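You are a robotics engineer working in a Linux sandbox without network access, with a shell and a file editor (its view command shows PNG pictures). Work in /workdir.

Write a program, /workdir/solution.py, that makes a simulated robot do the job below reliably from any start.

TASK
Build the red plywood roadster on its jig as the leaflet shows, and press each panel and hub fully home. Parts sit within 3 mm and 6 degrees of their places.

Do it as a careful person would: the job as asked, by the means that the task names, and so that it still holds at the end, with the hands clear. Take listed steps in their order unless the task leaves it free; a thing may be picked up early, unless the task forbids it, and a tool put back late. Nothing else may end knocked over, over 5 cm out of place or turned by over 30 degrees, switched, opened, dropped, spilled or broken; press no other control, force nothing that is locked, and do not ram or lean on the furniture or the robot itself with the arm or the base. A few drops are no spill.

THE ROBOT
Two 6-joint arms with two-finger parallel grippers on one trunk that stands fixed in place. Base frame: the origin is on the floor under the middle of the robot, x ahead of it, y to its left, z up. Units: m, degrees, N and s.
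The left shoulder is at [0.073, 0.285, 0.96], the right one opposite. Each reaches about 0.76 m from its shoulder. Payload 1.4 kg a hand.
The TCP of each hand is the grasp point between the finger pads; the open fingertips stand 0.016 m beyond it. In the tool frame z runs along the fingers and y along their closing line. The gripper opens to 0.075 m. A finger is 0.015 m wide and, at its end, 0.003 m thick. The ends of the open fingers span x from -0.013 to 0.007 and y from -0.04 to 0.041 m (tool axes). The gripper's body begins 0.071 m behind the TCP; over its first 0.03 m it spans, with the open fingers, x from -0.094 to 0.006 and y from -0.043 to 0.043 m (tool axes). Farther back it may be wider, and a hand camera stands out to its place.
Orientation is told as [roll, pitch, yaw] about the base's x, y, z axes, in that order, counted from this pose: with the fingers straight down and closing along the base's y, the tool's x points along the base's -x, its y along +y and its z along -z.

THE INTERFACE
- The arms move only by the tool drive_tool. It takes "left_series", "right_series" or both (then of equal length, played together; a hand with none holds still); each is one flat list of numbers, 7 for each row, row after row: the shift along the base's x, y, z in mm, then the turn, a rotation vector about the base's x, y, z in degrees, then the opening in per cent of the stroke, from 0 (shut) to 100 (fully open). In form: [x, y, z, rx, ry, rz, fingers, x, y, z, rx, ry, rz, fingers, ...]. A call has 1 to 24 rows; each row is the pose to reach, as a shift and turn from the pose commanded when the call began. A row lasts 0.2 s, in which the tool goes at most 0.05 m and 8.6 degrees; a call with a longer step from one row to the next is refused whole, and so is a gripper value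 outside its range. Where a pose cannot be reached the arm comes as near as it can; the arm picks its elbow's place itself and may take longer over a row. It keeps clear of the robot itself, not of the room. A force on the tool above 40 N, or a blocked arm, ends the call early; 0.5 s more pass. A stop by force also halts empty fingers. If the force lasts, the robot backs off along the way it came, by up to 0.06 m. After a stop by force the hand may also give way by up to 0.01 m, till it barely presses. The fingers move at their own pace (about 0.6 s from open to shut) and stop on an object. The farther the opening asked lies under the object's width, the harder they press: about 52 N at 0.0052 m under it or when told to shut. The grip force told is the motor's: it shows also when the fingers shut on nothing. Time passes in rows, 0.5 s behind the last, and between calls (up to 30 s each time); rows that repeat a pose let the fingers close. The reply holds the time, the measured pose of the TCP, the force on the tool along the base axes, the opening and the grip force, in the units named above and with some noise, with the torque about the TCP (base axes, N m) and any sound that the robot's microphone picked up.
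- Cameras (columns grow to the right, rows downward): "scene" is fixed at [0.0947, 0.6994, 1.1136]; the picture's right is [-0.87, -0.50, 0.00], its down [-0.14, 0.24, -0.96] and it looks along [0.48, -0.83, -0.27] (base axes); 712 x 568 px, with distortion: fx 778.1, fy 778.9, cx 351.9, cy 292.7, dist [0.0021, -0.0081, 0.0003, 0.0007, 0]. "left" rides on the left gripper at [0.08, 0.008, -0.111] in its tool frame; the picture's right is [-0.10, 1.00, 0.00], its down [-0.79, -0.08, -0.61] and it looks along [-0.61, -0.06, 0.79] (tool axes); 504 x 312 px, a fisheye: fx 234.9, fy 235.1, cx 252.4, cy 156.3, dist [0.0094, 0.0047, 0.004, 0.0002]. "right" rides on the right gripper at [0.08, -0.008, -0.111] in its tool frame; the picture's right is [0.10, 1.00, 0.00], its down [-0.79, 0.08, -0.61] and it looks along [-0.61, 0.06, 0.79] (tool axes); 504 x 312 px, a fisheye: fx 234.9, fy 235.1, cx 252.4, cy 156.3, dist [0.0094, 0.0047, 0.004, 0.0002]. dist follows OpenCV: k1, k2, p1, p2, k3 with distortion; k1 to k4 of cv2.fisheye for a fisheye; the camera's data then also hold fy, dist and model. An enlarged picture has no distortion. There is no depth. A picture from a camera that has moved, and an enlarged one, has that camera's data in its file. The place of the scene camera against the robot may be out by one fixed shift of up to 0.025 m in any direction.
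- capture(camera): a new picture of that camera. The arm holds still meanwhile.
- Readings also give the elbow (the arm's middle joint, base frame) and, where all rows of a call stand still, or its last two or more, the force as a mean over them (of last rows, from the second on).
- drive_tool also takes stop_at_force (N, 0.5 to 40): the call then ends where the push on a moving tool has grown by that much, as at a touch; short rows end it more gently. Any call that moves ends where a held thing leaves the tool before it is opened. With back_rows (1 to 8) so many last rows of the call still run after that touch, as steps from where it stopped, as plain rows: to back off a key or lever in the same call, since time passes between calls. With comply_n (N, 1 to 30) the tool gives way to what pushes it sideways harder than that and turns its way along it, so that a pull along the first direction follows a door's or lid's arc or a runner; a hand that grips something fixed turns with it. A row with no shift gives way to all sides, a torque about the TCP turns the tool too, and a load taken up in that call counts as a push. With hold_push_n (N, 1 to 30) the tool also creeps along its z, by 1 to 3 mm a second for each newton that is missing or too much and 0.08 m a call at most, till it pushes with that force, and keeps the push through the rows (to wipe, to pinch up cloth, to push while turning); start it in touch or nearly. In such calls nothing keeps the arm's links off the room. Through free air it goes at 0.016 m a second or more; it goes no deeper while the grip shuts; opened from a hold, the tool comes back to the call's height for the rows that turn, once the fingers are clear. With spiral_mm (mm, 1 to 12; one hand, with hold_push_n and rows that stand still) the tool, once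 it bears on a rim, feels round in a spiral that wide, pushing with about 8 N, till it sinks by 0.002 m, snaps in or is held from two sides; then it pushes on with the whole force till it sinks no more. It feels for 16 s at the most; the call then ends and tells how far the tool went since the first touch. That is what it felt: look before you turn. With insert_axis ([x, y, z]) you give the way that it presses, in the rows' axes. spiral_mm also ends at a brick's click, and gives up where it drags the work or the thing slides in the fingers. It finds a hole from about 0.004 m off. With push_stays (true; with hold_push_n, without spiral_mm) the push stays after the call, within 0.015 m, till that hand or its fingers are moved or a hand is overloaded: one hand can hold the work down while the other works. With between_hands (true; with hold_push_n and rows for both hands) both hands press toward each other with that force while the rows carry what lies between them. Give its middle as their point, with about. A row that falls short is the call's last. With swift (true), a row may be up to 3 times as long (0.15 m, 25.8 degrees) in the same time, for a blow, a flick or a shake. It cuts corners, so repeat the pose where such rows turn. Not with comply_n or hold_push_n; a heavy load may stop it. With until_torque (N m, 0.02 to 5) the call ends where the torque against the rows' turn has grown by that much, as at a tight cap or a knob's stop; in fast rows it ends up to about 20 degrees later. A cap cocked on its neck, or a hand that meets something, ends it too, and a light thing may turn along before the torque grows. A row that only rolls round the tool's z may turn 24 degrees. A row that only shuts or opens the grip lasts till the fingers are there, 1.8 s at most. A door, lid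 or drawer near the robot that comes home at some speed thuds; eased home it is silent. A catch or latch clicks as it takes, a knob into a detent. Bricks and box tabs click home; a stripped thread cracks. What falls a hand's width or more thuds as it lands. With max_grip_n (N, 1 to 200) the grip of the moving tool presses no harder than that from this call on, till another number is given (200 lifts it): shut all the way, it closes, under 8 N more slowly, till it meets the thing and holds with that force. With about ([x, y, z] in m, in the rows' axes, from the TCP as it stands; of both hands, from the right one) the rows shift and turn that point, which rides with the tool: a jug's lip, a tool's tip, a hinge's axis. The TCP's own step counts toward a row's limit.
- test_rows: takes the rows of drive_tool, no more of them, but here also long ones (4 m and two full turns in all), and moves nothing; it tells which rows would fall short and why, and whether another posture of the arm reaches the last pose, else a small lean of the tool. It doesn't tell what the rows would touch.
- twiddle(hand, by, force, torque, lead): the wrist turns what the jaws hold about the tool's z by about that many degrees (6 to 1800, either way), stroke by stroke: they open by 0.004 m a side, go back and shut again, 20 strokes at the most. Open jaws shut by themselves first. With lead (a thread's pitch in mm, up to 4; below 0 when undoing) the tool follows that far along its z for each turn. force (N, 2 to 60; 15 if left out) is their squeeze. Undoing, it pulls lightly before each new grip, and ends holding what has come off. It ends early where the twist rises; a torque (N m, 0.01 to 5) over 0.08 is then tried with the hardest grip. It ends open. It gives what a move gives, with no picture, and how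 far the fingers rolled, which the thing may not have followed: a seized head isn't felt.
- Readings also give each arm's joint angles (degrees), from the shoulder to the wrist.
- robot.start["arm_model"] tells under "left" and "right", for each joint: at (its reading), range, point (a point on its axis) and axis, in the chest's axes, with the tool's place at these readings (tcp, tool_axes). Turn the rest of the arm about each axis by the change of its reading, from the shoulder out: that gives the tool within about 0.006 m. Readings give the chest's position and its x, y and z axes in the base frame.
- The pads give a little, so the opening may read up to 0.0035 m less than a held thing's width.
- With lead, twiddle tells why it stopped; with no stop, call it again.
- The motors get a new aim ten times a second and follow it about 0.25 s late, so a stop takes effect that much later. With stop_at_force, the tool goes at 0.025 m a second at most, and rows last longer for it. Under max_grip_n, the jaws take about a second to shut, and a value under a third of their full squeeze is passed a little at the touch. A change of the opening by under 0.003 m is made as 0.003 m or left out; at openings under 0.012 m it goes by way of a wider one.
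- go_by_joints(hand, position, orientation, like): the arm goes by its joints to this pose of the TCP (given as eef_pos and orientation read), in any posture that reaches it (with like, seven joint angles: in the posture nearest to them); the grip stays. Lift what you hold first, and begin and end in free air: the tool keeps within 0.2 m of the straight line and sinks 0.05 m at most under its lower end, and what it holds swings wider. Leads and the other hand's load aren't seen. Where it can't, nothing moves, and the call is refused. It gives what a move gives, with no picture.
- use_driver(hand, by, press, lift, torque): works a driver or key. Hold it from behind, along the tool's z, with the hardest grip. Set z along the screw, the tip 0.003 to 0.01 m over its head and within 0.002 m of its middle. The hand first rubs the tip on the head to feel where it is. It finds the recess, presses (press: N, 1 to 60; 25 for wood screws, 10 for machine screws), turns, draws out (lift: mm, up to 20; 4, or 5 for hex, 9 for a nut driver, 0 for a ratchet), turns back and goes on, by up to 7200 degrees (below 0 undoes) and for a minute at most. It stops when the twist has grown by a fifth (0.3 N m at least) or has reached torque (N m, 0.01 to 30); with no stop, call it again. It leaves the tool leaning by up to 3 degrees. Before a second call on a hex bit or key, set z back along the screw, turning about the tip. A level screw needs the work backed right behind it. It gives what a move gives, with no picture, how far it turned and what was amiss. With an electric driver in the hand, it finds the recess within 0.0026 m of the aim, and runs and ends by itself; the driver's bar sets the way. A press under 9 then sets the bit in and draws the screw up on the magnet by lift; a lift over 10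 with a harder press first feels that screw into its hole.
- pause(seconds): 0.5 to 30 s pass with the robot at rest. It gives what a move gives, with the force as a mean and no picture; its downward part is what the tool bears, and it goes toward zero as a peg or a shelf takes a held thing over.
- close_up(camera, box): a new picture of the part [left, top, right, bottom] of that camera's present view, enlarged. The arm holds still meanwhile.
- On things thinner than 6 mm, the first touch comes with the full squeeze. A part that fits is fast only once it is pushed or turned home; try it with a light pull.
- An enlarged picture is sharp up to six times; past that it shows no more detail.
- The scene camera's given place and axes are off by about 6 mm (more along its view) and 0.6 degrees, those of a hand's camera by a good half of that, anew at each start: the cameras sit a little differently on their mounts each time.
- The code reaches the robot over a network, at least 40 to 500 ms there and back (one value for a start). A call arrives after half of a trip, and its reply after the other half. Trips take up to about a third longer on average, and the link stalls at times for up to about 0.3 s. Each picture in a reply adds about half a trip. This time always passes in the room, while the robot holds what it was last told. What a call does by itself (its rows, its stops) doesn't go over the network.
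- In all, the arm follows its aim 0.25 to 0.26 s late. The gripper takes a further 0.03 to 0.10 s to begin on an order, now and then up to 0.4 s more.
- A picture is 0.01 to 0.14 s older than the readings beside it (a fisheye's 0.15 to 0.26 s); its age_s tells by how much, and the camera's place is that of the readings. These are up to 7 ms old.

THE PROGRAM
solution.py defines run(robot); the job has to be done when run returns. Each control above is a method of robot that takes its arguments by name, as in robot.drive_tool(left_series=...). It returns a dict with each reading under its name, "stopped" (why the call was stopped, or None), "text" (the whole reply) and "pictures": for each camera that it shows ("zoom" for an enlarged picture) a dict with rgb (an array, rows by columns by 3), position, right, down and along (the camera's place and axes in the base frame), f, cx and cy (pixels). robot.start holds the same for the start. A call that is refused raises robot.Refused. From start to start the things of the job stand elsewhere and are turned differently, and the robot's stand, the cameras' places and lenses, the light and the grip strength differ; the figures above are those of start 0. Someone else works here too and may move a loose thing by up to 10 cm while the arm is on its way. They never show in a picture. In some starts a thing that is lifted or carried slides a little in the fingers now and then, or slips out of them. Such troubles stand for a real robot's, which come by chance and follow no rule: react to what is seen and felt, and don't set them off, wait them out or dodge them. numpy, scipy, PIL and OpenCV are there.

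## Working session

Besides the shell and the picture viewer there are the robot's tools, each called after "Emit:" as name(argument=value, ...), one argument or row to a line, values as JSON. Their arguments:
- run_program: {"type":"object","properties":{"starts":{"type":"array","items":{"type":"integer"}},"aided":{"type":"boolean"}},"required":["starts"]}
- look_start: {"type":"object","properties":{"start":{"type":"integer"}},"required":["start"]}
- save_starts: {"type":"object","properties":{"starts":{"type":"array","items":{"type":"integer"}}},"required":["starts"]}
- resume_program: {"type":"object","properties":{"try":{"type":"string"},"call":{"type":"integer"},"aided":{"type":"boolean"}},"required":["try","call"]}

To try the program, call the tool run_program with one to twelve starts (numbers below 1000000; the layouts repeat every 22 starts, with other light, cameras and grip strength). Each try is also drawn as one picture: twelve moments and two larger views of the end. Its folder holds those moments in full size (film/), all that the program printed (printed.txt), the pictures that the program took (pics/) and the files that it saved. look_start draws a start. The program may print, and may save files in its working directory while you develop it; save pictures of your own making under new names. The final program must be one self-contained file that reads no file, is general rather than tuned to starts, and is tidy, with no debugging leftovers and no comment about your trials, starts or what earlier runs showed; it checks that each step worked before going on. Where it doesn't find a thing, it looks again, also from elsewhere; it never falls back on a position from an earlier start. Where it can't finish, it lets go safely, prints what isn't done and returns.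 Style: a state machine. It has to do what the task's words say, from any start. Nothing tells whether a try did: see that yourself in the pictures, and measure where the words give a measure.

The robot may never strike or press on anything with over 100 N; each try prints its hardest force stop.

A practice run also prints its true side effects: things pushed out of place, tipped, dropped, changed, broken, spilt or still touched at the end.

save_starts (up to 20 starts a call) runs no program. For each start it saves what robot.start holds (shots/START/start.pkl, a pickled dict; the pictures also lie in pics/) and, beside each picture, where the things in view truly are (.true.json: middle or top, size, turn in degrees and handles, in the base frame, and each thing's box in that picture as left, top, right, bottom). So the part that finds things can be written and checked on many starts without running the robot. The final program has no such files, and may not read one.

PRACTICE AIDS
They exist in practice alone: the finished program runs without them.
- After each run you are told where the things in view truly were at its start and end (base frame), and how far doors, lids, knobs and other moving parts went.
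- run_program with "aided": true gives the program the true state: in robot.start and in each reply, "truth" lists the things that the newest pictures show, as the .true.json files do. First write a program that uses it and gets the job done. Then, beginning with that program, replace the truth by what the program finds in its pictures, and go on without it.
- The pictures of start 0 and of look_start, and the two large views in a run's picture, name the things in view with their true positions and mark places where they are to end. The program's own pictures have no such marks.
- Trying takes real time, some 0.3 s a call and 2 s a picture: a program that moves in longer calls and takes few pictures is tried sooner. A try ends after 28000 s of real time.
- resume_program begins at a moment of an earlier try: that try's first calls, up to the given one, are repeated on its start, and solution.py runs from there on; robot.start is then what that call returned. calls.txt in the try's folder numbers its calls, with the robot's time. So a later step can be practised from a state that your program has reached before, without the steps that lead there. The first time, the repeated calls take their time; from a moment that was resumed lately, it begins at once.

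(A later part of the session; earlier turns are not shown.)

```bash
cd /workdir; cat src/80_cell.py src/70_planner.py
```

```text
# -------------------------------------------------------------------------------------------------------------- cell

REST = np.array([0, -10, 72, 68, 90, 0.0])
OUTLOOKS = [(390, 340, 1000, 0), (420, 340, 1010, 22), (400, 200, 990, 20), (430, 430, 970, 12), (480, 260, 960, 35)]
GOOD_FIT, ROOM = 0.45, 30.0


def note(*words):
    pass


def widened(points, margin):
    return np.vstack([points + sign * margin * axis for sign in (-1, 1) for axis in (X, Y, Z)])


def verdict(fits):
    """The mean quality of some matches, each counted by its support."""
    weights = np.array([min(fit.support, 300) for fit in fits])
    return weights @ [fit.quality for fit in fits] / (weights.sum() + 2)


class Cell:
    """The robot in its workplace: free travel, and looking at things."""

    def __init__(self, robot):
        self.world = World()
        self.rig = Rig(robot, self.world)
        self.found, self.contents, self.calibrated = {}, dict(POCKETS), []

    def obstacles(self, *exempt):
        """Everything but the arms, what they hold, and some more bodies."""
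        riding = [body for arm in self.rig.arms for body in arm.solids]
        return [body for body in self.world.scene if body not in riding and body not in exempt]

    def travel(self, arm, goal):
        """Takes an arm through free air to some joints, by a bow that keeps it clear, and slowly where it is narrow."""
        if slack(goal) < -3:
            raise Trouble(f"the {arm.name} arm cannot reach that far")
        obstacles = self.obstacles() + self.rig.other(arm).solids
        shares = (1 - np.cos(np.linspace(0, np.pi, int(np.abs(goal - arm.joints).max() / 2.2) + 9)))[:, None] / 2
        homeward = REST - (arm.joints + goal) / 2
        bows = [-lift * np.eye(6)[1] for lift in (0, 4, 8, 14, 22)] + [share * homeward for share in (0.4, 0.7, 1)]
        bows += [np.nan_to_num(arm.joints_for(arm.tool_at(end) @ shift(0, 0, -back)) - end)
                 for end in (goal, arm.joints) for back in (40, 90)]

        def gap(joints):
            return clearance(arm.phantom(joints, arm.width), obstacles, ROOM)

        first, last, best = gap(arm.joints), gap(goal), (np.inf,)
        for number in range(80):
            bow = bows[number] if number < len(bows) else best[1] + RANDOM.normal(0, (8, 8, 12, 15, 15, 20))
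            ahead = np.clip((shares - 0.12) / 0.76, 0, 1) if bow.any() else shares
            path = arm.joints + ahead * (goal - arm.joints) + bow * np.minimum(1, 4 * np.minimum(shares, 1 - shares))
            lengths = norm(np.diff([arm.tool_at(joints)[:3, 3] for joints in path], axis=0))
            run = np.r_[0, np.cumsum(lengths)]
            wanted = np.minimum(first + 0.3 * run, last + 0.3 * (run[-1] - run)).clip(0, ROOM) - 3
            lack, gaps = 100.0 * (slack(path).min() < min(slack(goal), slack(arm.joints), 1) - 1), []
            for joints, want in zip(path, wanted):
                if lack < best[0]:
                    gaps.append(gap(joints))
                    lack = max(lack, (want - gaps[-1]) * (1 + 3 * (gaps[-1] < 3)))
            if lack < min(best[0], 25) and not arm.can_aim(arm.leaning(path[1:], np.sign(np.diff(path, axis=0)))):
                lack += 25
            if lack < best[0]:
                best = lack, bow, path, lengths, np.maximum(gaps[1:], 0)
            if best[0] <= 0.1 * max(number - len(bows), 0):
                break
        lack, _, path, lengths, gaps = best
        if lack > 15 and min(np.abs(end - REST).max() for end in (arm.joints, goal)) > 4:
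            self.rest(arm)
            return self.travel(arm, goal)
        if lack >= 25:
            raise Trouble(f"the {arm.name} arm finds no free way")
        note("  travel", arm.name, round(lack, 1), gaps.min().round(1))
        rows = np.r_[0, np.cumsum(np.maximum(lengths / (8 + 1.2 * gaps), np.abs(np.diff(path, axis=0)).max(1) / 5))]
        moments = np.linspace(0, rows[-1], int(rows[-1]) + 3)[1:]
        arm.glide(np.transpose([np.interp(moments, rows, joint) for joint in path.T]))

    def rest(self, arm):
        if np.abs(arm.joints - REST).max() > 4:
            self.travel(arm, REST)

    def recognise(self, views, anchor, bodies=None, least=GOOD_FIT):
        """Matches a body to views, and takes the result over if it is good."""
        fit = self.world.match(views, anchor, bodies)
        fit.quality -= 0.012 * np.clip(fit.surprise - 10, 0, 20)
        fit.good = fit.quality >= least and fit.support >= 12
        if fit.good:
            self.world.accept(fit)
        return fit

    def group(self, body):
        return [body] + [member for member in self.world.carried(body) if member.shape is not None]

    def follow(self, views, body):
        """Matches a body with what it carries to some views; where they speak against it, once more on the guess that
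        it has moved. Tells whether it was seen."""
        before = self.world.state()
        fits = [self.recognise([view], body, self.group(body)) for view in views]
        if verdict(fits) < 0.42 and max(fit.support for fit in fits) >= 25:
            after = self.world.state()
            self.world.restore(before)
            if body.carrier is None:
                self.world.blur(body, (8, 8, 0), (0, 0, 5))
            elif body.carrier.name == "tool":
                self.world.shake(body, body.carrier.pose @ shift(PINCH), (3, 0.1, 3), (1.5, 9, 1.5))
            else:
                self.world.blur(body, 2, 3)
            order = np.argsort([-fit.support for fit in fits])
            anew = [self.recognise([views[k]], body, self.group(body), 0.55) for k in order]
            if verdict(anew) > max(0.55, verdict(fits) + 0.15):
                return True
            self.world.restore(after)
        return verdict(fits) > 0.3 and any(fit.good for fit in fits)

    def calibrate(self, arm):
        """Finds how the camera sits on its mount, from the fingers that it sees."""
        for opening, depth in ((STROKE, -30), (34, -12)):
            arm.grip(opening)
            corners = [(7, side * (opening / 2 + 8), z) for side in (-1, 1) for z in (FINGERTIP + 3, depth)]
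            self.recognise([arm.view(apply(arm.tool.pose, corners))], arm.jaws, arm.hand.fingers, 0.35)
        self.calibrated.append(arm)

    def suppose(self, kind, pose):
        body = self.world.add(Body(kind, SHAPES[kind], pose), (12, 12, 0.5), (0.1, 0.1, 4))
        for name, local in self.contents[kind]:
            self.world.add(Body(name, SHAPES[name], local, body), *(STANDING if "rack" in kind else LYING))
        return body

    def mislay(self, holder):
        """Forgets where a rack or stand is, but not what is in it."""
        self.contents[holder.name] = [(part.name, part.usual) for part in self.world.carried(holder)]
        self.world.remove(self.found.pop(holder.name))

    def compare(self, view, kind, pose):
        """The better match to a view of a thing at a pose or turned half round, and the pose that this gives."""
        trials = []
        for half_turn in (0, 180):
            body = self.suppose(kind, pose @ turn(half_turn * Z))
            fit = self.world.match([view], body, self.group(body))
            trials.append((fit, view.camera.pose @ fit.seen))
            self.world.remove(body)
        fit, seen = max(trials, key=lambda trial: trial[0].quality * min(trial[0].support, 30))
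        return fit, shift(*seen[:2, 3], TABLE_HEIGHT) @ turn(heading(seen[:, 0]) * Z)

    def discover(self, arm, view, kind):
        """Looks for a thing on the table in a wide view, and makes sure of it in an enlarged one."""
        look = LOOKS[kind]
        support = look.support * (len(self.contents[kind]) + 1) / (len(POCKETS[kind]) + 1)
        for spot in places(colour_map(view, self.world.scene, look.height), look.size, look.inside, look.outside, 3):
            fit, pose = self.compare(view, kind, spot)
            if fit.quality > 0.5 and fit.support > 0.7 * support:
                corners = [(u, v, 20) for u, v in np.array(rectangle(-0.6, 0.6, -0.6, 0.6)) * look.size]
                fit, pose = self.compare(arm.view(apply(pose, corners)), kind, pose)
                note("  discover", kind, round(fit.quality, 2), round(fit.support), pose[:2, 3])
                if fit.quality > look.quality and fit.support > 1.3 * support:
                    fit.anchor = self.found[kind] = self.suppose(kind, pose)
                    self.world.accept(fit)
                    return

    def look_out(self, arm, outlook):
        """Takes a wide view of the table from an outlook, and brings what is known up to date with it."""
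        x, y, z, tilt = outlook
        self.travel(arm, arm.joints_for(shift(x, y * arm.side, z) @ turn(-tilt * Y) @ DOWN))
        arm.grip(12)
        view = arm.view()
        for body in self.found.values():
            self.recognise([view], body, self.group(body), 0.55)
        return view

    def missing(self):
        return [kind for kind in LOOKS if kind not in self.found and self.contents[kind]]

    def look_round(self):
        """Finds the jig, the racks and the stands that are missing, from as many outlooks as it takes."""
        for outlook, arm in itertools.product(OUTLOOKS, self.rig.arms[::-1]):
            if self.missing() or arm not in self.calibrated:
                view = self.look_out(arm, outlook)
                for kind in self.missing():
                    if kind == "jig" or "jig" in self.found:
                        self.discover(arm, view, kind)
                if arm not in self.calibrated:
                    self.calibrate(arm)
        for arm in self.rig.arms:
            self.rest(arm)
        for body in self.found.values():
            points = np.vstack([member.probes for member in self.group(body)])
            self.recognise([self.rig.overseer.view(widened(points, 12))], body, self.group(body), 0.55)

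    def confirm(self, part, poses):
        """Tries poses of a part, which lie near each other, against enlarged views, and keeps the best if it fits."""
        points = widened(np.vstack([apply(pose, part.shape.probes) for pose in poses]), 10)
        eyes = sorted(self.rig.arms, key=lambda arm: norm(arm.tool.pose[:3, 3] - points.mean(0))) + [self.rig.overseer]
        views = [eye.view(points) for eye in eyes if eye.lens.shows(eye.lens.project(points.mean(0)), 15)]
        before, trials = self.world.state(), []
        for pose in poses:
            self.world.put(part, self.world.table, pose, 3, 6)
            fits = [self.recognise([view], part) for view in views * 2][len(views):]
            trials.append((verdict(fits), self.world.state()))
            note("  confirm", trials[-1][0], part.pose[:3, 3], part.pose[2, :3])
            self.world.restore(before)
        worth, state = max(trials, key=lambda trial: trial[0])
        self.world.restore(state if worth > 0.5 else before)
        return worth > 0.5

    def seek(self, part, guesses):
        """Looks for a part that has got lost: where it is guessed to be, and then all over the table."""
        self.world.put(part, self.world.table, shift(0, 0, -1000))
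        for outlook in OUTLOOKS:
            views = [self.look_out(arm, outlook) for arm in self.rig.arms] + [self.rig.overseer.view()]
            clues = [Clues(view, self.world.scene) for view in views]
            poses = stray_poses(clues, part.shape, 8)
            groups = []
            for pose in poses:
                middle = apply(pose, part.shape.middle)
                near = [group for group in groups if norm(apply(group[0], part.shape.middle) - middle) < 40]
                near[0].append(pose) if near else groups.append([pose])
            if any(self.confirm(part, group) for group in groups[:2] + [[guess] for guess in guesses]):
                return True
        return False
# ----------------------------------------------------------------------------------------------------------- planner

FINGERTIP, SPIN_COST = 16.0, 2.0
TIP_CORNERS = np.array([(5.5, 0, FINGERTIP), (7, 0, FINGERTIP - 1.5), (-4, 0, FINGERTIP), (-7, 0, FINGERTIP - 1.5)])


class Place:
    """Where a part belongs on the car. It goes in along way, and at each gate, so many mm from home, has to find a
    slot by moving along an axis. It may be let go at loose mm. The last push leans toward the middle of the jig."""

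    def __init__(self, name, kind, position, way, gates, loose, flips=(), spins=1):
        self.name, self.kind, self.way, self.gates, self.entry, self.loose = name, kind, way, gates, gates[0][0], loose
        self.level = way @ Z == 0
        self.push = unit(way - 0.15 * Z if self.level else way - 0.12 * np.sign(position[1]) * Y)
        self.poses = [shift(*position) @ turn(180 * flip) @ turn(360 * k / spins * Y)
                      for flip in (0 * Z, *flips) for k in range(spins)]


def leaflet():
    """The places in the order of the leaflet's steps; within a step, the tail's come first."""
    corners = [(f"{end} {hand}", x, side) for end, x in zip(("rear", "front"), AXLES[::-1])
               for hand, side in SIDES.items()]
    crossing = [(36, Y), (14, X), (5, X)]
    return ([Place(f"{hand} side", "side", (0, side * TRACK, 0), -Z, [(20, Y), (11, X)], 2)
             for hand, side in SIDES.items()]
            + [Place("rear wall", "wall", (REAR_WALL_X, 0, 0), -Z, crossing, 2, [Z]),
               Place("front wall", "wall", (FRONT_WALL_X, 0, 0), -Z, crossing, 2, [Z]),
               Place("tailboard", "tailboard", (TAILBOARD_X, 0, 0), -Z, crossing, 2),
               Place("radiator", "radiator", (RADIATOR_X, 0, 0), -Z, crossing, 2),
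               Place("rear deck", "rear deck", (76, 0, 47), -Z, [(8, X)], 1),
               Place("engine cover", "engine cover", (-69.5, 0, 47), -Z, [(8, X)], 1),
               Place("windscreen", "windscreen", (WINDSCREEN_X, 0, 0), -Z, [(40, Y), (18, X), (5, X)], 2)]
            + [Place(f"{name} wheel", "wheel", (x, side * 47.2, AXLE_HEIGHT), -side * Y, [(15.3, X)], 2, [Z], 36)
               for name, x, side in corners]
            + [Place(f"{name} hub", "hub", (x, side * 54, AXLE_HEIGHT), -side * Y, [(8.5, X)], 0, [Z], 2)
               for name, x, side in corners])


class Grasp:
    """A pose of the tool in a part's frame, with the part's width there and the opening to come at it with.
    Where the part turns as the fingers shut, the tool comes at it in another pose. Not all are fit to put it in."""

    def __init__(self, pose, width, play, cost, approach=None, fit=True):
        self.fit = fit
        self.pose, self.width, self.opening, self.cost = pose, width, min(width + 2 * play, STROKE), cost
        self.approach = pose if approach is None else approach


def grasps(spot, axis, width, depth, play, cost=0.0, about=-Z, angles=range(-70, 71, 5)):
    """The grasps that close along an axis on a spot, with the fingertips by a depth beyond it."""
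    for angle, sign in itertools.product(angles, (1, -1)):
        along = apply(turn(angle * axis), about)
        pose = frame(np.cross(sign * axis, along), sign * axis, spot) @ shift(-1, 0, depth - FINGERTIP)
        yield Grasp(pose, width, play, cost)


def rim_grasps(radius, depth, slants, fit=True):
    for angle, slant in itertools.product(range(0, 360, 30), slants):
        out = apply(turn(angle * Y), Z)
        for grasp in grasps(radius * out, Y, 6, depth, 6, about=-out, angles=[slant]):
            yield Grasp(grasp.pose, 6, 6, abs(slant) / 60, fit=fit)


def panel_grasps(tab):
    return [*grasps((0, 0, 48.5), Y, 2 * tab, 3, 6), *grasps((0, 0, 43), X, 6, 5, 6, 1.0, angles=range(-60, 61, 15))]


def side_grasps():
    found = [grasp for x, z in ((-85, 26), (-54, 26), (-25, 26), (0, 24), (61, 26), (88, 26))
             for grasp in grasps((x, 0, z), Y, 6, 6, 6, abs(x) / 40, angles=range(-60, 61, 10))]
    for first, second in itertools.pairwise(STATIONS):
        middle = (first + second) / 2
        found += grasps((middle, 0, 30), X, second - first - 6.4, 5, 1.6, 1.5 + abs(middle) / 40)
    return found


def cover_grasps(middle, end):
    square = [grasp for about in (-Z, Z) for grasp in grasps((middle, 0, 0), Y, 56, 4, 6, 1.5, about)]
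    askew = [Grasp(grasp.pose, 56, 10, 3.5 + abs(skew) / 8, turn(skew * Z) @ grasp.pose)
             for grasp in square[:len(square) // 2] for skew in (-32, -24, -16, -8, 8, 16, 24, 32)]
    return [*square, *askew, *grasps((end, 0, 0), Z, 6, 5, 6, 2.0, -np.sign(end) * X, range(-60, 61, 20))]


def tip_grasps(spot, axis, width, play, toward, most=70):
    """The grasps that close along an axis, with the foremost corners of the fingertips as far toward as a spot."""
    for lean, sign in itertools.product(range(-most, most + 1, 10), (1, -1)):
        pose = frame(np.cross(sign * axis, apply(turn(lean * axis), toward)), sign * axis, spot)
        yield Grasp(pose @ shift(-TIP_CORNERS[np.argmax(apply(pose, TIP_CORNERS) @ toward)]), width, play, 0)


def pocket_grasps(hub):
    """The grasps across the level diameter of a hub in its rack, as it stands or after it has been spun there."""
    up = hub.pose[2, :3]
    upright = turn(heading(up[[2, 0]]) * Y)
    for way, tilt in itertools.product((Y, -Y), (5, 10, 15, 20)):
        pose = turn(tilt * np.cross(way, Z)) @ frame(way, np.cross(way, Z))
        corners = apply(pose, TIP_CORNERS)
        pose = upright @ shift((1.3 - (corners @ way).max()) * way - (3.3 + corners[:, 2].min()) * Z) @ pose
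        yield Grasp(pose, 26, 4, (tilt / 20) ** 2)
        for spin in (*range(-50, -5, 5), *range(10, 55, 5)):
            yield Grasp(turn(spin * Y) @ pose, 26, 4, (tilt / 20) ** 2 + SPIN_COST, pose)


def flat_grasps(normal, spans, skews=(0,)):
    """The grasps on the edges of a part that lies on either face. Each span is a spot, an axis and a width."""
    for (spot, axis, width), sign, skew in itertools.product(spans, (1, -1), skews):
        swing = twist(np.r_[0, 0, 0, skew * normal], np.array(spot))
        for grasp in tip_grasps(spot + 1.6 * sign * normal, axis, width, 0, sign * normal):
            yield Grasp(grasp.pose, width, 5 + abs(skew) / 3, abs(skew) / 5, swing @ grasp.pose, False)


def edge_grasps(slab):
    """Grasps across the thickness all round a part, to pass it on by."""
    hull = wound(cv2.convexHull(slab.rings[0].astype(np.float32))[:, 0], 1)
    for start, run in zip(hull, np.roll(hull, -1, axis=0) - hull):
        inward, count = unit(run[::-1] * (-1, 1)), int(norm(run) / 25 + 0.55)
        for spot in start + 6 * inward + (np.arange(count)[:, None] + 0.5) / max(count, 1) * run:
            if slab.colour_at(spot + np.array(circle(0, 0, 3.5, 6))).all():
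                spot, about = apply(slab.pose, (*spot, 0)), slab.pose[:3, :2] @ inward
                for grasp in grasps(spot, slab.pose[:3, 2], 6, 4, 6, about=about, angles=(-30, 0, 30)):
                    yield Grasp(grasp.pose, 6, 6, 0.5 + norm(spot - (0, 0, 20)) / 50, fit=False)


def diameters(width):
    return [((0, 0, 0), apply(turn(angle * Y), X), width) for angle in range(0, 180, 15)]


GRASPS = {
    "side": side_grasps(),
    "wall": panel_grasps(15),
    "radiator": panel_grasps(10),
    "tailboard": panel_grasps(6),
    "windscreen": [*grasps((0, 0, 73), Y, 67.5, 3, 6), *grasps((0, 0, 80), X, 6, 4, 6, 0.5, angles=range(-60, 61, 15))],
    "engine cover": cover_grasps(-6, -38),
    "rear deck": cover_grasps(-1, 33) + list(grasps((12, 0, 0), Y, 56, 3.5, 6)),
    "wheel": list(rim_grasps(21, 5, range(-55, 56, 5))),
    "hub": [grasp for _, axis, width in diameters(26) for way in (Y, -Y)
            for grasp in tip_grasps(1.3 * way, axis, width, 4, way, 80)],
}
PRESSING = {"engine cover": list(grasps((-22, 0, 0), Y, 54.5, 3.5, 6))}
PASSING = {kind: list(edge_grasps(SHAPES[kind].slabs[0])) for kind in GRASPS}
PASSING.update(wheel=GRASPS["wheel"][::9], hub=list(rim_grasps(9.5, 3.5, range(-40, 41, 10), False)))
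SKEWS = (-30, -15, 0, 15, 30)
STRAY_GRASPS = {
    "side": list(flat_grasps(Y, [((x, 0, 18), Z, 36) for x in (-88, -52, 58, 85)] + [((15, 0, 14), Z, 28)], SKEWS)),
    **{kind: list(flat_grasps(X, [((0, 0, 23.5), Z, 57), ((0, 0, 48.5), Y, 2 * tab)], SKEWS))
       for kind, tab in (("wall", 15), ("radiator", 10), ("tailboard", 6))},
    "windscreen": list(flat_grasps(X, [((0, 0, 23.5), Z, 57), ((0, 0, 80), Z, 8), ((0, 0, 73), Y, 67.5)], SKEWS)),
    **{kind: list(flat_grasps(Z, [((0, 0, 0), Y, 56)], SKEWS)) for kind in ("engine cover", "rear deck")},
    "wheel": list(flat_grasps(Y, diameters(56))),
}


def square_to(axes, offset):
    """What is left of an offset across some axes."""
    return offset - axes * (axes @ offset)[..., None]


def posture_cost(joints, tools):
    """How awkward postures are: near a limit, with the wrist folded or with the fingers far from upright."""
    margin = slack(joints)
    tilt = np.degrees(np.arccos(np.clip(-tools[..., 2, 2], -1, 1)))
    cost = 25 / np.maximum(margin + 2, 1) + ((joints[..., 4] - 90) / 45) ** 2 + (tilt / 50) ** 2
    return np.where(margin > 1, cost, np.inf)


class Hold:
    """An arm's grasp on a part at a pose."""

    def __init__(self, arm, grasp, pose, cost):
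        self.arm, self.grasp, self.pose, self.cost = arm, grasp, pose, cost


class Site:
    """Where a part is to be held: at any of some poses, with room for the hand at some offsets from there.
    The fingers come open to take it, or else hold it and are to let go with some play. They may have to push there."""

    def __init__(self, poses, offsets, obstacles, play=None, push=None):
        self.poses, self.offsets, self.obstacles, self.play = np.array(poses), offsets, obstacles, play
        self.push, self.gaps = push, {}

    def tool(self, grasp):
        return grasp.approach if self.play is None else grasp.pose

    def stations(self, tools):
        """The tool at each offset. Open fingers come square to their closing line."""
        for offset in self.offsets:
            station = tools.copy()
            station[..., :3, 3] += square_to(tools[..., :3, 1], offset) if self.play is None else offset
            yield station

    def costs(self, arm, choices):
        tools = self.poses @ np.array([self.tool(grasp) for grasp in choices])[:, None]
        costs = np.max([posture_cost(backward(arm.side, station), tools) for station in self.stations(tools)], 0)
        return costs if self.push is None else costs + norm(np.cross(tools[..., :3, 2], self.push)) ** 2

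    def crowding(self, arm, grasp, pose):
        tool = pose @ self.tool(grasp)
        key = arm.name, np.round(tool + 0.0123, 1).tobytes()
        if key not in self.gaps:
            gap, opening = 6.0, grasp.opening if self.play is None else grasp.width + 2 * self.play
            for station in self.stations(tool):
                gap = clearance(arm.ghost.at(station, opening), self.obstacles, gap)
            self.gaps[key] = gap
        return 4 / (self.gaps[key] + 0.7) if self.gaps[key] > 0.3 else np.inf

    def holds(self, arm, choices, count, source=None):
        """The best holds here; given a source with one pose, only with grasps that also serve there."""
        costs = self.costs(arm, choices) + [[grasp.cost] for grasp in choices]
        costs = costs + source.costs(arm, choices) if source else costs
        found, tried, taken = [], len(self.gaps), set()
        for index in np.argsort(costs, axis=None)[:np.isfinite(costs).sum()]:
            row, column = divmod(index, len(self.poses))
            if len(self.gaps) > tried + 300 or len(found) >= count and costs[row, column] > found[count - 1].cost - 0.6:
                break
            grasp, pose = choices[row], self.poses[column]
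            if row in taken:
                continue
            cost = costs[row, column] + (source.crowding(arm, grasp, source.poses[0]) if source else 0)
            cost += self.crowding(arm, grasp, pose) if np.isfinite(cost) else 0
            if np.isfinite(cost):
                taken.add(row)
                found = sorted(found + [Hold(arm, grasp, pose, cost)], key=lambda hold: hold.cost)
        return found[:count]


def meeting_poses():
    turns = Rotation.random(3000, random_state=0).as_matrix()
    spots = np.array(list(itertools.product((390, 440, 490), (-60, 0, 60), (910, 950))), float)
    poses = np.tile(np.eye(4), (len(turns), 1, 1))
    poses[:, :3, :3], poses[:, :3, 3] = turns, spots[np.arange(len(poses)) % len(spots)]
    return poses


MEETING_POSES, HANDOVER_COST, BACK_OFF = meeting_poses(), 3.0, 50.0


def meeting(part, given, taken, obstacles):
    """The best hold in the air for one arm to take a part from the other, if the two grasps leave each other room."""
    pair, gap = (given, taken), 20.0
    for backs in ((0, 0), (0, 20), (20, 0), (0, BACK_OFF), (BACK_OFF, 0)):
        gap = clearance(*[hold.arm.ghost.at(hold.grasp.pose @ shift(0, 0, -back), hold.grasp.opening)
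                          for hold, back in zip(pair, backs)], gap)
    if gap < 4:
        return None
    poses = MEETING_POSES @ shift(-(given.grasp.pose[:3, 3] + taken.grasp.pose[:3, 3]) / 2)
    costs = 40 / gap + 0.3 * RANDOM.random(len(poses)) + sum(Site(poses, [0 * Z], []).costs(hold.arm, [hold.grasp])[0] for hold in pair)
    for index in np.argsort(costs)[:min(12, np.isfinite(costs).sum())]:
        bones, bodies, free = [], [Body(part.name, part.shape, poses[index])], True
        for hold in pair:
            tool = poses[index] @ hold.grasp.pose
            free &= slack(backward(hold.arm.side, tool @ shift(0, 0, -BACK_OFF))) > 5
            joints = links(hold.arm.side, backward(hold.arm.side, tool))[2:5, :3, 3]
            bones.append(np.vstack([np.linspace(a, b, 8) for a, b in itertools.pairwise(joints)]))
            bodies += hold.arm.ghost.at(tool, hold.grasp.opening)
        if free and norm(bones[0][:, None] - bones[1]).min() > 130 and clearance(bodies, obstacles, 30) >= 30:
            return Hold(taken.arm, taken.grasp, poses[index], costs[index] + HANDOVER_COST)
    return None


def route_cost(route):
    return sum(hold.cost for hold in route) if route and all(route) else np.inf


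def handovers(part, routes, holds, obstacles, limit=40):
    """Routes that go on from some others to holds of the other arm, over a meeting in the air."""

    def promise(option):
        route, hold = option
        first, second = (apply(end.grasp.pose, (-30, 0, -60)) for end in (route[-1], hold))
        return route_cost(route) + hold.cost + (min(norm(first - second) - 170, 30) / 30) ** 2

    longer = []
    for arm in holds:
        options = itertools.product([route for route in routes if route[-1].arm is not arm], holds[arm])
        longer += [[*route, meeting(part, route[-1], hold, obstacles), hold]
                   for route, hold in sorted(options, key=promise)[:limit]]
    return sorted(filter(all, longer), key=route_cost)


def best_route(rig, part, source, target, held=None):
    """The holds by which a part gets from its source, or from a present hold, to its target."""
    choices, passing, routes = GRASPS[part.name], PASSING[part.name], []
    racked = part.name == "hub" and part.carrier.name == "wheel rack"
    direct = [held.grasp] if held else list(pocket_grasps(part)) if racked else choices
    for arm in [held.arm] * held.grasp.fit if held else rig.arms:
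        for end in target.holds(arm, direct, 1, source):
            routes.append([held or Hold(arm, end.grasp, part.pose, 0), end])
    if min(map(route_cost, routes), default=np.inf) > 12:
        takings = choices * (not racked) + passing + STRAY_GRASPS.get(part.name, []) * (part.carrier.name == "table")
        ends = {arm: target.holds(arm, choices, 60) for arm in rig.arms}
        begun = [[held]] if held else [[hold] for arm in rig.arms for hold in source.holds(arm, takings, 8)]
        for count in (1, 2, 3):
            routes += handovers(part, begun, ends, target.obstacles)[:1]
            if count == 3 or min(map(route_cost, routes), default=np.inf) < 10 + 10 * count:
                break
            middles = {arm: [Hold(arm, grasp, None, grasp.cost) for grasp in passing] for arm in rig.arms}
            begun = handovers(part, begun, middles, target.obstacles, 60)
    best = min(routes, key=route_cost, default=None)
    return best and best[:1] + [hold for hold in best[1:] if hold.pose is not None]
```

```bash
cd /workdir; cat src/55_kinematics.py src/60_arm.py
```

```text
# -------------------------------------------------------------------------------------------------------- kinematics

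SIDES = {"left": 1, "right": -1}
LOWEST, HIGHEST = np.array([-148, -88, 2, -88, 2, -118.0]), np.array([173, 118, 175, 88, 178, 118.0])
SHOULDER, UPPER_ARM, FOREARM, WRIST, TOOL = np.array([60, 300, 960.0]), 264, (245, 0, 60), 74, (166.3, 0, -44)
STRAIGHT = np.degrees(np.arctan2(FOREARM[2], FOREARM[0]))
FLANGE = frame(-Z, Y, TOOL)
DOWN = frame(-X, Y)


def links(side, joints):
    """The poses of an arm's six joints, and of its TCP."""
    swing = shift(SHOULDER * (1, side, 1)) @ turn(-side * joints[0] * Z)
    shoulder = swing @ shift(20, 0, 0) @ turn(joints[1] * Y)
    elbow = shoulder @ shift(0, 0, UPPER_ARM) @ turn((joints[2] - 90) * Y)
    pitch = elbow @ shift(FOREARM) @ turn(joints[3] * Y)
    yaw = pitch @ shift(WRIST, 0, 0) @ turn(side * (joints[4] - 90) * Z)
    roll = yaw @ turn(-side * joints[5] * X)
    return np.array([swing, shoulder, elbow, pitch, yaw, roll, roll @ FLANGE])


def forward(side, joints):
    return links(side, joints)[-1]


def jacobian(side, joints, point):
    """The shift of a point that rides with the tool, and its turn, for one degree of each joint."""
    poses = links(side, joints)[:6]
    axes = poses[np.arange(6), :3, [2, 1, 1, 1, 2, 0]] * np.array([-side, 1, 1, 1, side, -side])[:, None]
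    return np.c_[np.radians(np.cross(axes, point - poses[:, :3, 3])), axes].T


def backward(side, poses):
    """The joints for one pose or many, NaN where the arm is too short."""
    across, along, position = poses[..., :3, 0], poses[..., :3, 2], poses[..., :3, 3]
    x, y, z = np.moveaxis(position - TOOL[0] * along + TOOL[2] * across - SHOULDER * (1, side, 1), -1, 0)
    swing = np.arctan2(y, x)
    out = np.stack([np.cos(swing), np.sin(swing), 0 * swing], -1)
    aside = np.cross(Z, out)
    yaw = np.arcsin(np.clip(np.sum(along * aside, -1), -1, 1))
    pitch = (np.arctan2(-along[..., 2], np.sum(along * out, -1)) + np.pi / 2) % (2 * np.pi) - np.pi / 2
    radius, height = np.hypot(x, y) - 20 - WRIST * np.cos(pitch), z + WRIST * np.sin(pitch)
    length = norm(FOREARM)
    cosine = (radius ** 2 + height ** 2 - UPPER_ARM ** 2 - length ** 2) / (2 * UPPER_ARM * length)
    bend = np.arccos(np.where(np.abs(cosine) < 1, cosine, np.nan))
    lean = np.arctan2(radius, height) - np.arctan2(length * np.sin(bend), UPPER_ARM + length * cosine)
    up = out * np.sin(pitch)[..., None] + Z * np.cos(pitch)[..., None]
    roll = np.arctan2(np.sum(poses[..., :3, 1] * up, -1), -np.sum(across * up, -1))
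    joints = np.stack([-side * swing, lean, bend, pitch - lean - bend, side * yaw, -side * roll], -1)
    return np.degrees(joints) + (0, 0, STRAIGHT, 90 - STRAIGHT, 90, 0)


def slack(joints):
    """How many degrees the joints are from a limit, a stretched elbow or a folded wrist."""
    margins = np.minimum(joints - LOWEST, HIGHEST - joints) - (0, 0, STRAIGHT + 4, 0, 10, 0)
    return np.nan_to_num(margins.min(-1), nan=-99)


class Linkage(Body):
    """The end of an arm on its stand. Its errors are the offsets of the six joints from their readings."""

    def __init__(self, side, stand, joints, reading):
        super().__init__("linkage", None, carrier=stand)
        self.side, self.offsets = side, np.zeros(6)
        self.read(joints, reading)

    def at(self, joints):
        return forward(self.side, joints + self.offsets)

    def read(self, joints, reading):
        self.joints, self.reading = joints, reading
        self.local = self.at(joints) @ inverse(forward(self.side, joints)) @ reading

    def effect(self, pivot):
        stand = self.carrier.pose
        rates = jacobian(self.side, self.joints + self.offsets, apply(inverse(stand), pivot))
        return np.kron(np.eye(2), stand[:3, :3]) @ rates

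    def correct(self, error):
        self.offsets = self.offsets + error
        self.read(self.joints, self.reading)
# --------------------------------------------------------------------------------------------------------------- arm

STROKE, ROW_SHIFT, ROW_TURN, ROWS = 75.0, 48.0, 8.3, 24
STIFFNESS = np.radians([80, 80, 80, 10, 10, 10]) * 1000
PULSE_GAIN = np.array([0.9, 1.0, 1.0, 0.7, 0.7, 0.7])
PULSE_NOISE = np.array([0.08, 0.14, 0.14, 0.11, 0.11, 0.11])
PLAY, PINCH = (1.2, 0.25), np.array([1.0, 0.0, 11.0])
SMOOTH = np.array([True, False, False, True, True, True])


class Trouble(Exception):
    """A step did not work out."""


def burden(joints):
    """A factor on each joint's friction: the shoulder's grows as the arm leans out."""
    return 1 + np.eye(6)[1] * (0.63 * np.sin(np.radians(np.maximum(joints, -20))) - 0.45)


def camera_pose(picture):
    down = unit(np.asarray(picture["down"], float))
    return frame(unit(np.cross(down, picture["along"])), down, np.asarray(picture["position"]) * 1000)


class Eye:
    """A camera."""

    def __init__(self, rig, name, camera):
        self.rig, self.name, self.camera = rig, name, camera
        self.lens = View(rig.robot.start["pictures"][name], camera)

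    def picture(self, points):
        """A new picture: the whole of it, or enlarged round some points."""
        if points is None:
            return self.rig.call("capture", camera=self.name)["pictures"][self.name]
        pixels, shape = np.clip(self.lens.project(points), 0, self.lens.size), np.array([1, 0.8 if self.name == "scene" else 1])
        half = shape * np.clip((np.ptp(pixels, axis=0) / shape).max() / 2 + 10, self.lens.size[0] / 12, self.lens.size[0] / 3.8)
        middle = np.clip((pixels.min(0) + pixels.max(0)) / 2, half, self.lens.size - half)
        box = np.round(np.r_[middle - half, middle + half]).astype(int).tolist()
        return self.rig.call("close_up", camera=self.name, box=box)["pictures"]["zoom"]

    def view(self, points=None):
        return View(self.picture(points), self.camera)


class Hand:
    """The solid parts of a gripper and its camera, riding on a frame."""

    def __init__(self, tool, side):
        self.tool = tool
        self.fingers = [Body(name, SHAPES[name], carrier=tool) for name in ("finger", "thumb")]
        self.bodies = self.fingers + [Body("palm", SHAPES["palm"], carrier=tool),
                                      Body("mount", SHAPES["mount"], shift(0, 8 * side, 0), tool)]

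    def spread(self, opening):
        for finger, sign in zip(self.fingers, (1, -1)):
            finger.local = shift(0, sign * opening / 2, 0)

    def at(self, pose, opening):
        self.tool.pose = pose
        self.spread(opening)
        return self.bodies


class Arm(Eye):
    """One arm, steered joint by joint. A joint stays behind its aim by a lag, and starts only beyond a threshold."""

    def __init__(self, rig, name):
        self.world, self.name, self.side, start = rig.world, name, SIDES[name], rig.robot.start
        self.joints = self.aim = np.delete(start[name + "_joint angles"], 2)
        self.stand = self.world.add(Body("stand", None))
        self.world.shake(self.stand, shift(SHOULDER * (1, self.side, 1)), (5, 3, 2), 0.5)
        self.linkage = self.world.add(Linkage(self.side, self.stand, self.joints, self.read_pose(start)),
                                      (1.0, 1.0, 1.0), (1.6, 1.6, 1.6))
        self.play = self.world.add(Body("play", None, carrier=self.linkage), *PLAY)
        seat = shift(1, 0, -0.3) @ turn((0.35 * self.side, 0.78, 0))
        self.tool = self.world.add(Body("tool", None, seat, self.play), 0.6, 0.2)
        self.mount = inverse(self.linkage.reading) @ camera_pose(start["pictures"][name])
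        super().__init__(rig, name, self.world.add(Body("camera", None, inverse(seat) @ self.mount, self.tool), 3, 0.4))
        self.jaws = self.world.add(Body("jaws", None, carrier=self.tool))
        self.hand, self.ghost = Hand(self.jaws, self.side), Hand(Body("ghost", None), self.side)
        self.limbs = [Body(name, SHAPES[name]) for name in ("forearm", "wrist")]
        for body in self.hand.bodies + self.limbs:
            self.world.add(body)
        self.lags = np.array([[0.4, 1.5, 0.8, 1.3, 1.0, 0.85], [0.4, 2.2, 1.25, 1.3, 1.0, 0.85]])
        self.thresholds = self.lags + 0.1
        self.opening, self.in_step, self.way_out = STROKE, False, []
        self.read(start)

    def read_pose(self, reply):
        pose = shift(np.asarray(reply[self.name + "_eef_pos"]) * 1000)
        pose[:3, :3] = Rotation.from_euler("xyz", reply[self.name + "_orientation"], degrees=True).as_matrix()
        return pose @ DOWN

    def read(self, reply):
        joints = np.delete(reply[self.name + "_joint angles"], 2)
        travel = norm(joints - self.joints)
        if travel > 0.15:
            self.world.loosen(self.play, *PLAY, 0.95 * np.exp(-travel / 30))
        self.joints = joints
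        self.linkage.read(joints, self.read_pose(reply))
        self.force = np.asarray(reply.get(self.name + "_mean force", reply[self.name + "_force"]), float)
        self.width = reply[self.name + "_grip_width"] * 1000
        self.hand.spread(self.width)
        for limb, pose in zip(self.limbs, links(self.side, joints + self.linkage.offsets)[2:]):
            limb.local = pose

    @property
    def load(self):
        return [body for body in self.world.carried(self.tool) if body.shape is not None]

    @property
    def empty(self):
        return self.width < 2

    @property
    def solids(self):
        return self.hand.bodies + self.limbs + self.load

    def joints_for(self, pose, body=None):
        """The joints that bring the tool, or a body that it carries, to a pose."""
        end = inverse(self.stand.pose) @ pose @ inverse((body or self.tool).pose) @ self.linkage.pose
        return backward(self.side, end) - self.linkage.offsets

    def tool_at(self, joints):
        return self.stand.pose @ self.linkage.at(joints) @ self.play.local @ self.tool.local

    def phantom(self, joints, opening):
        """The solid parts of the arm and its load, as they would be at some joints."""
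        bones = links(self.side, joints + self.linkage.offsets)[2:]
        return (self.ghost.at(self.tool_at(joints), opening)
                + [Body(limb.name, limb.shape, pose) for limb, pose in zip(self.limbs, bones)]
                + [Body(body.name, body.shape, body.local, self.ghost.tool) for body in self.load])

    def leaning(self, joints, senses):
        """The aim that keeps joints moving each in its sense, or at rest where the sense is 0."""
        return joints + burden(joints) * (self.lags[0] * (senses + 1) + self.lags[1] * (senses - 1)) / 2

    def rows(self, aims):
        """The series for some aims, with turns that run on past half a circle."""
        origin, rows = forward(self.side, self.aim), [np.zeros(7)]
        for aim in aims:
            step = difference(forward(self.side, aim), origin)
            step[3:] = min(step[3:], step[3:] - 360 * unit(step[3:]), key=lambda way: norm(way - rows[-1][3:6]))
            rows.append(np.r_[step, 100 * self.opening / STROKE])
        return {self.name + "_series": np.ravel(rows[1:]).tolist()}

    def send(self, aims):
        """Plays aims, one a row, with more rows between those that lie far apart."""
        if not self.in_step:
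            self.synchronise()
        dense = []
        for start, end in zip([self.aim] + list(aims), aims):
            step = difference(forward(self.side, end), forward(self.side, start))
            count = int(1.1 * max(norm(step[:3]) / ROW_SHIFT, norm(step[3:]) / ROW_TURN)) + 1
            dense += list(np.linspace(start, end, count + 1)[1:])
        for first in range(0, len(dense), ROWS):
            batch = dense[first:first + ROWS]
            reply = self.rig.call("drive_tool", **self.rows(batch))
            self.aim = batch[-1]
            if reply["stopped"] or "out of reach" in reply["text"]:
                for arm in self.rig.arms:
                    arm.aim, arm.in_step = arm.joints, False
                raise Trouble(f"the {self.name} arm stopped: {reply['stopped'] or reply['text'].splitlines()[0]}")
        for arm in self.rig.arms:
            if arm.load and arm.empty:
                raise Trouble(f"the {arm.load[0].name} has slipped out of the fingers")

    def can_aim(self, aims):
        """Whether the robot would accept some aims, which it does not where they lie in its own body."""
        if not self.in_step:
            self.synchronise()
        rows = self.rows(aims[::-1 - len(aims) // ROWS][::-1])
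        return "every row is in reach" in self.rig.call("test_rows", **rows)["text"]

    def synchronise(self):
        """Makes the aim known again, at the start and after a call that was cut short."""
        pose = forward(self.side, self.joints)
        angles = Rotation.from_matrix((pose @ DOWN)[:3, :3]).as_euler("xyz", degrees=True)
        self.aim = self.joints
        self.rig.call("go_by_joints", hand=self.name, position=(pose[:3, 3] / 1000).tolist(),
                      orientation=angles.tolist(), like=np.insert(self.joints, 2, 0).tolist())
        self.in_step = True

    def grip(self, opening):
        self.opening = float(np.clip(opening, 0, STROKE))
        self.send([self.aim] * 4)

    def glide(self, path):
        """Follows a path of joints, one a row, leading each joint by its lag."""
        path = np.vstack([self.joints, path])
        moving = np.ptp(path, axis=0) > 0.25
        path = np.where(moving, path, self.joints)
        senses = np.clip(np.diff(path, axis=0) / 0.02, -1, 1)
        aims = [self.leaning(path[0], 0.8 * senses[0])] + list(self.leaning(path[1:], senses))
        self.send(aims + [aims[-1]] * 3 + [self.leaning(path[-1], 0)] * 2)
        learnt = np.flatnonzero((np.abs(senses[-1]) == 1) & (np.ptp(path, axis=0) > 1))
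        rows = (senses[-1, learnt] < 0).astype(int)
        missing = ((path[-1] - self.joints) * senses[-1])[learnt]
        self.lags[rows, learnt] = np.clip(self.lags[rows, learnt] + 0.3 * np.clip(missing, -0.6, 0.6), 0, 3.2)

    def path(self, poses, body):
        """The joints that take the tool, or a body that it carries, through some poses."""
        path = self.joints_for(np.array([(body or self.tool).pose, *poses]), body)
        if slack(path[1:]).min() < -3:
            raise Trouble(f"the {self.name} arm cannot reach that far")
        return path[1:] - path[0] + self.joints

    def move(self, goal, body=None, speed=60):
        """Takes the tool, or a body that it carries, along a straight line to a pose."""
        self.glide(self.path(line((body or self.tool).pose, goal, speed), body))

    def withdraw(self, offset, speed=60):
        """Shifts the tool by an offset, or by as much of it as is within reach."""
        poses = line(self.tool.pose, shift(offset) @ self.tool.pose, speed)
        poses = list(itertools.takewhile(lambda pose: slack(self.joints_for(pose)) > -2, poses))
        if poses:
            self.glide(self.path(poses, None))

    def leave(self):
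        """Goes back into free air by the way that was noted on coming."""
        while self.way_out:
            offset = self.way_out.pop(0)
            self.withdraw(offset, 25 + norm(offset))

    def bearing(self, poses, force, body=None, tolerance=None):
        """The aims that follow poses while the fingertips push with a force. Given a tolerance, the shoulder and the
        elbow, which move in jerks, stay at rest, and the other joints keep to the poses as well as they can."""
        steps, rates = self.path(poses, body) - self.joints, self.linkage.effect(apply(self.tool.pose, PINCH))
        onward = np.linalg.solve(rates, np.r_[unit(force), 0, 0, 0])
        if tolerance is not None:
            effects = whitening(tolerance) @ self.linkage.effect((body or self.tool).pose[:3, 3])
            instead = np.linalg.pinv(effects * SMOOTH) @ effects
            steps, onward = steps @ instead.T, instead @ onward
        senses = np.clip((np.diff(np.vstack([steps[:1], steps]), axis=0) + 0.2 * onward) / 0.01, -1, 1)
        return list(self.leaning(self.joints + steps, senses) + np.degrees(force @ rates[:3]) / STIFFNESS)

    def relax(self):
        """Takes the load off the joints where they stand."""
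        for _ in range(2):
            self.send(np.linspace(self.aim, self.leaning(self.joints, 0), 3)[[1, 2, 2]])

    def nudge(self, steps):
        """Moves some joints a little, by a short pulse beyond their thresholds."""
        start, senses, columns = self.joints, np.sign(steps), np.arange(6)
        rows, rest = (senses < 0).astype(int), self.leaning(start + steps, 0)
        thresholds = self.thresholds[rows, columns]
        pulse = np.where(senses, start + senses * burden(start) * thresholds + steps / PULSE_GAIN, rest)
        self.send([pulse, pulse, rest, rest])
        missing = (start + steps - self.joints) * senses
        missing += 0.08 * (np.abs(self.joints - start) < 0.05) * np.abs(senses)
        self.thresholds[rows, columns] = np.clip(thresholds + 0.5 * missing, 0, self.lags.max(0) + 1)

    def servo(self, goal, tolerance, body=None, tries=8):
        """Nudges as few joints as will do till a pose is met within a tolerance, which is given as a covariance.
        Tells how many nudges it made."""
        body, scale = body or self.tool, whitening(tolerance)
        for attempt in range(tries + 1):
            error = scale @ difference(goal, body.pose)
            if norm(error) < 1 or attempt == tries:
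                return attempt
            effects, options = scale @ self.linkage.effect(body.pose[:3, 3]), []
            for chosen in map(np.array, itertools.product((False, True), repeat=6)):
                if chosen.any():
                    matrix, steps = effects[:, chosen], np.zeros(6)
                    steps[chosen] = np.linalg.solve(matrix.T @ matrix + 0.02 * np.eye(chosen.sum()), matrix.T @ error)
                    noise = np.sum((matrix * (PULSE_NOISE + 0.1 * np.abs(steps))[chosen]) ** 2)
                    options.append((norm(error - effects @ steps) ** 2 + 0.25 * np.log1p(2 * noise), steps))
            steps = min(options, key=lambda option: option[0])[1]
            if np.abs(steps).max() > 1.5:
                self.glide(np.linspace(self.joints, self.joints + steps, 2 + int(np.abs(steps).max() / 2))[1:])
            else:
                self.nudge(steps)

    def view(self, points=None):
        picture = self.picture(points)
        self.world.loosen(self.play, *PLAY, 0.99)
        self.linkage.read(self.joints, camera_pose(picture) @ inverse(self.mount))
        return View(picture, self.camera)


class Rig:
    """The robot with its two arms."""

    def __init__(self, robot, world):
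        self.robot, self.world, self.snapped = robot, world, False
        self.arms = [Arm(self, name) for name in SIDES]
        camera = Body("camera", None, camera_pose(robot.start["pictures"]["scene"]))
        self.overseer = Eye(self, "scene", world.add(camera, 14, 0.6))

    def other(self, arm):
        return self.arms[arm is self.arms[0]]

    def call(self, control, **arguments):
        try:
            reply = getattr(self.robot, control)(**arguments)
        except self.robot.Refused as refusal:
            raise Trouble(f"{control} was refused: {refusal}") from None
        self.snapped |= "snap" in reply["text"]
        if "time" in reply:
            for arm in self.arms:
                arm.read(reply)
        return reply
```

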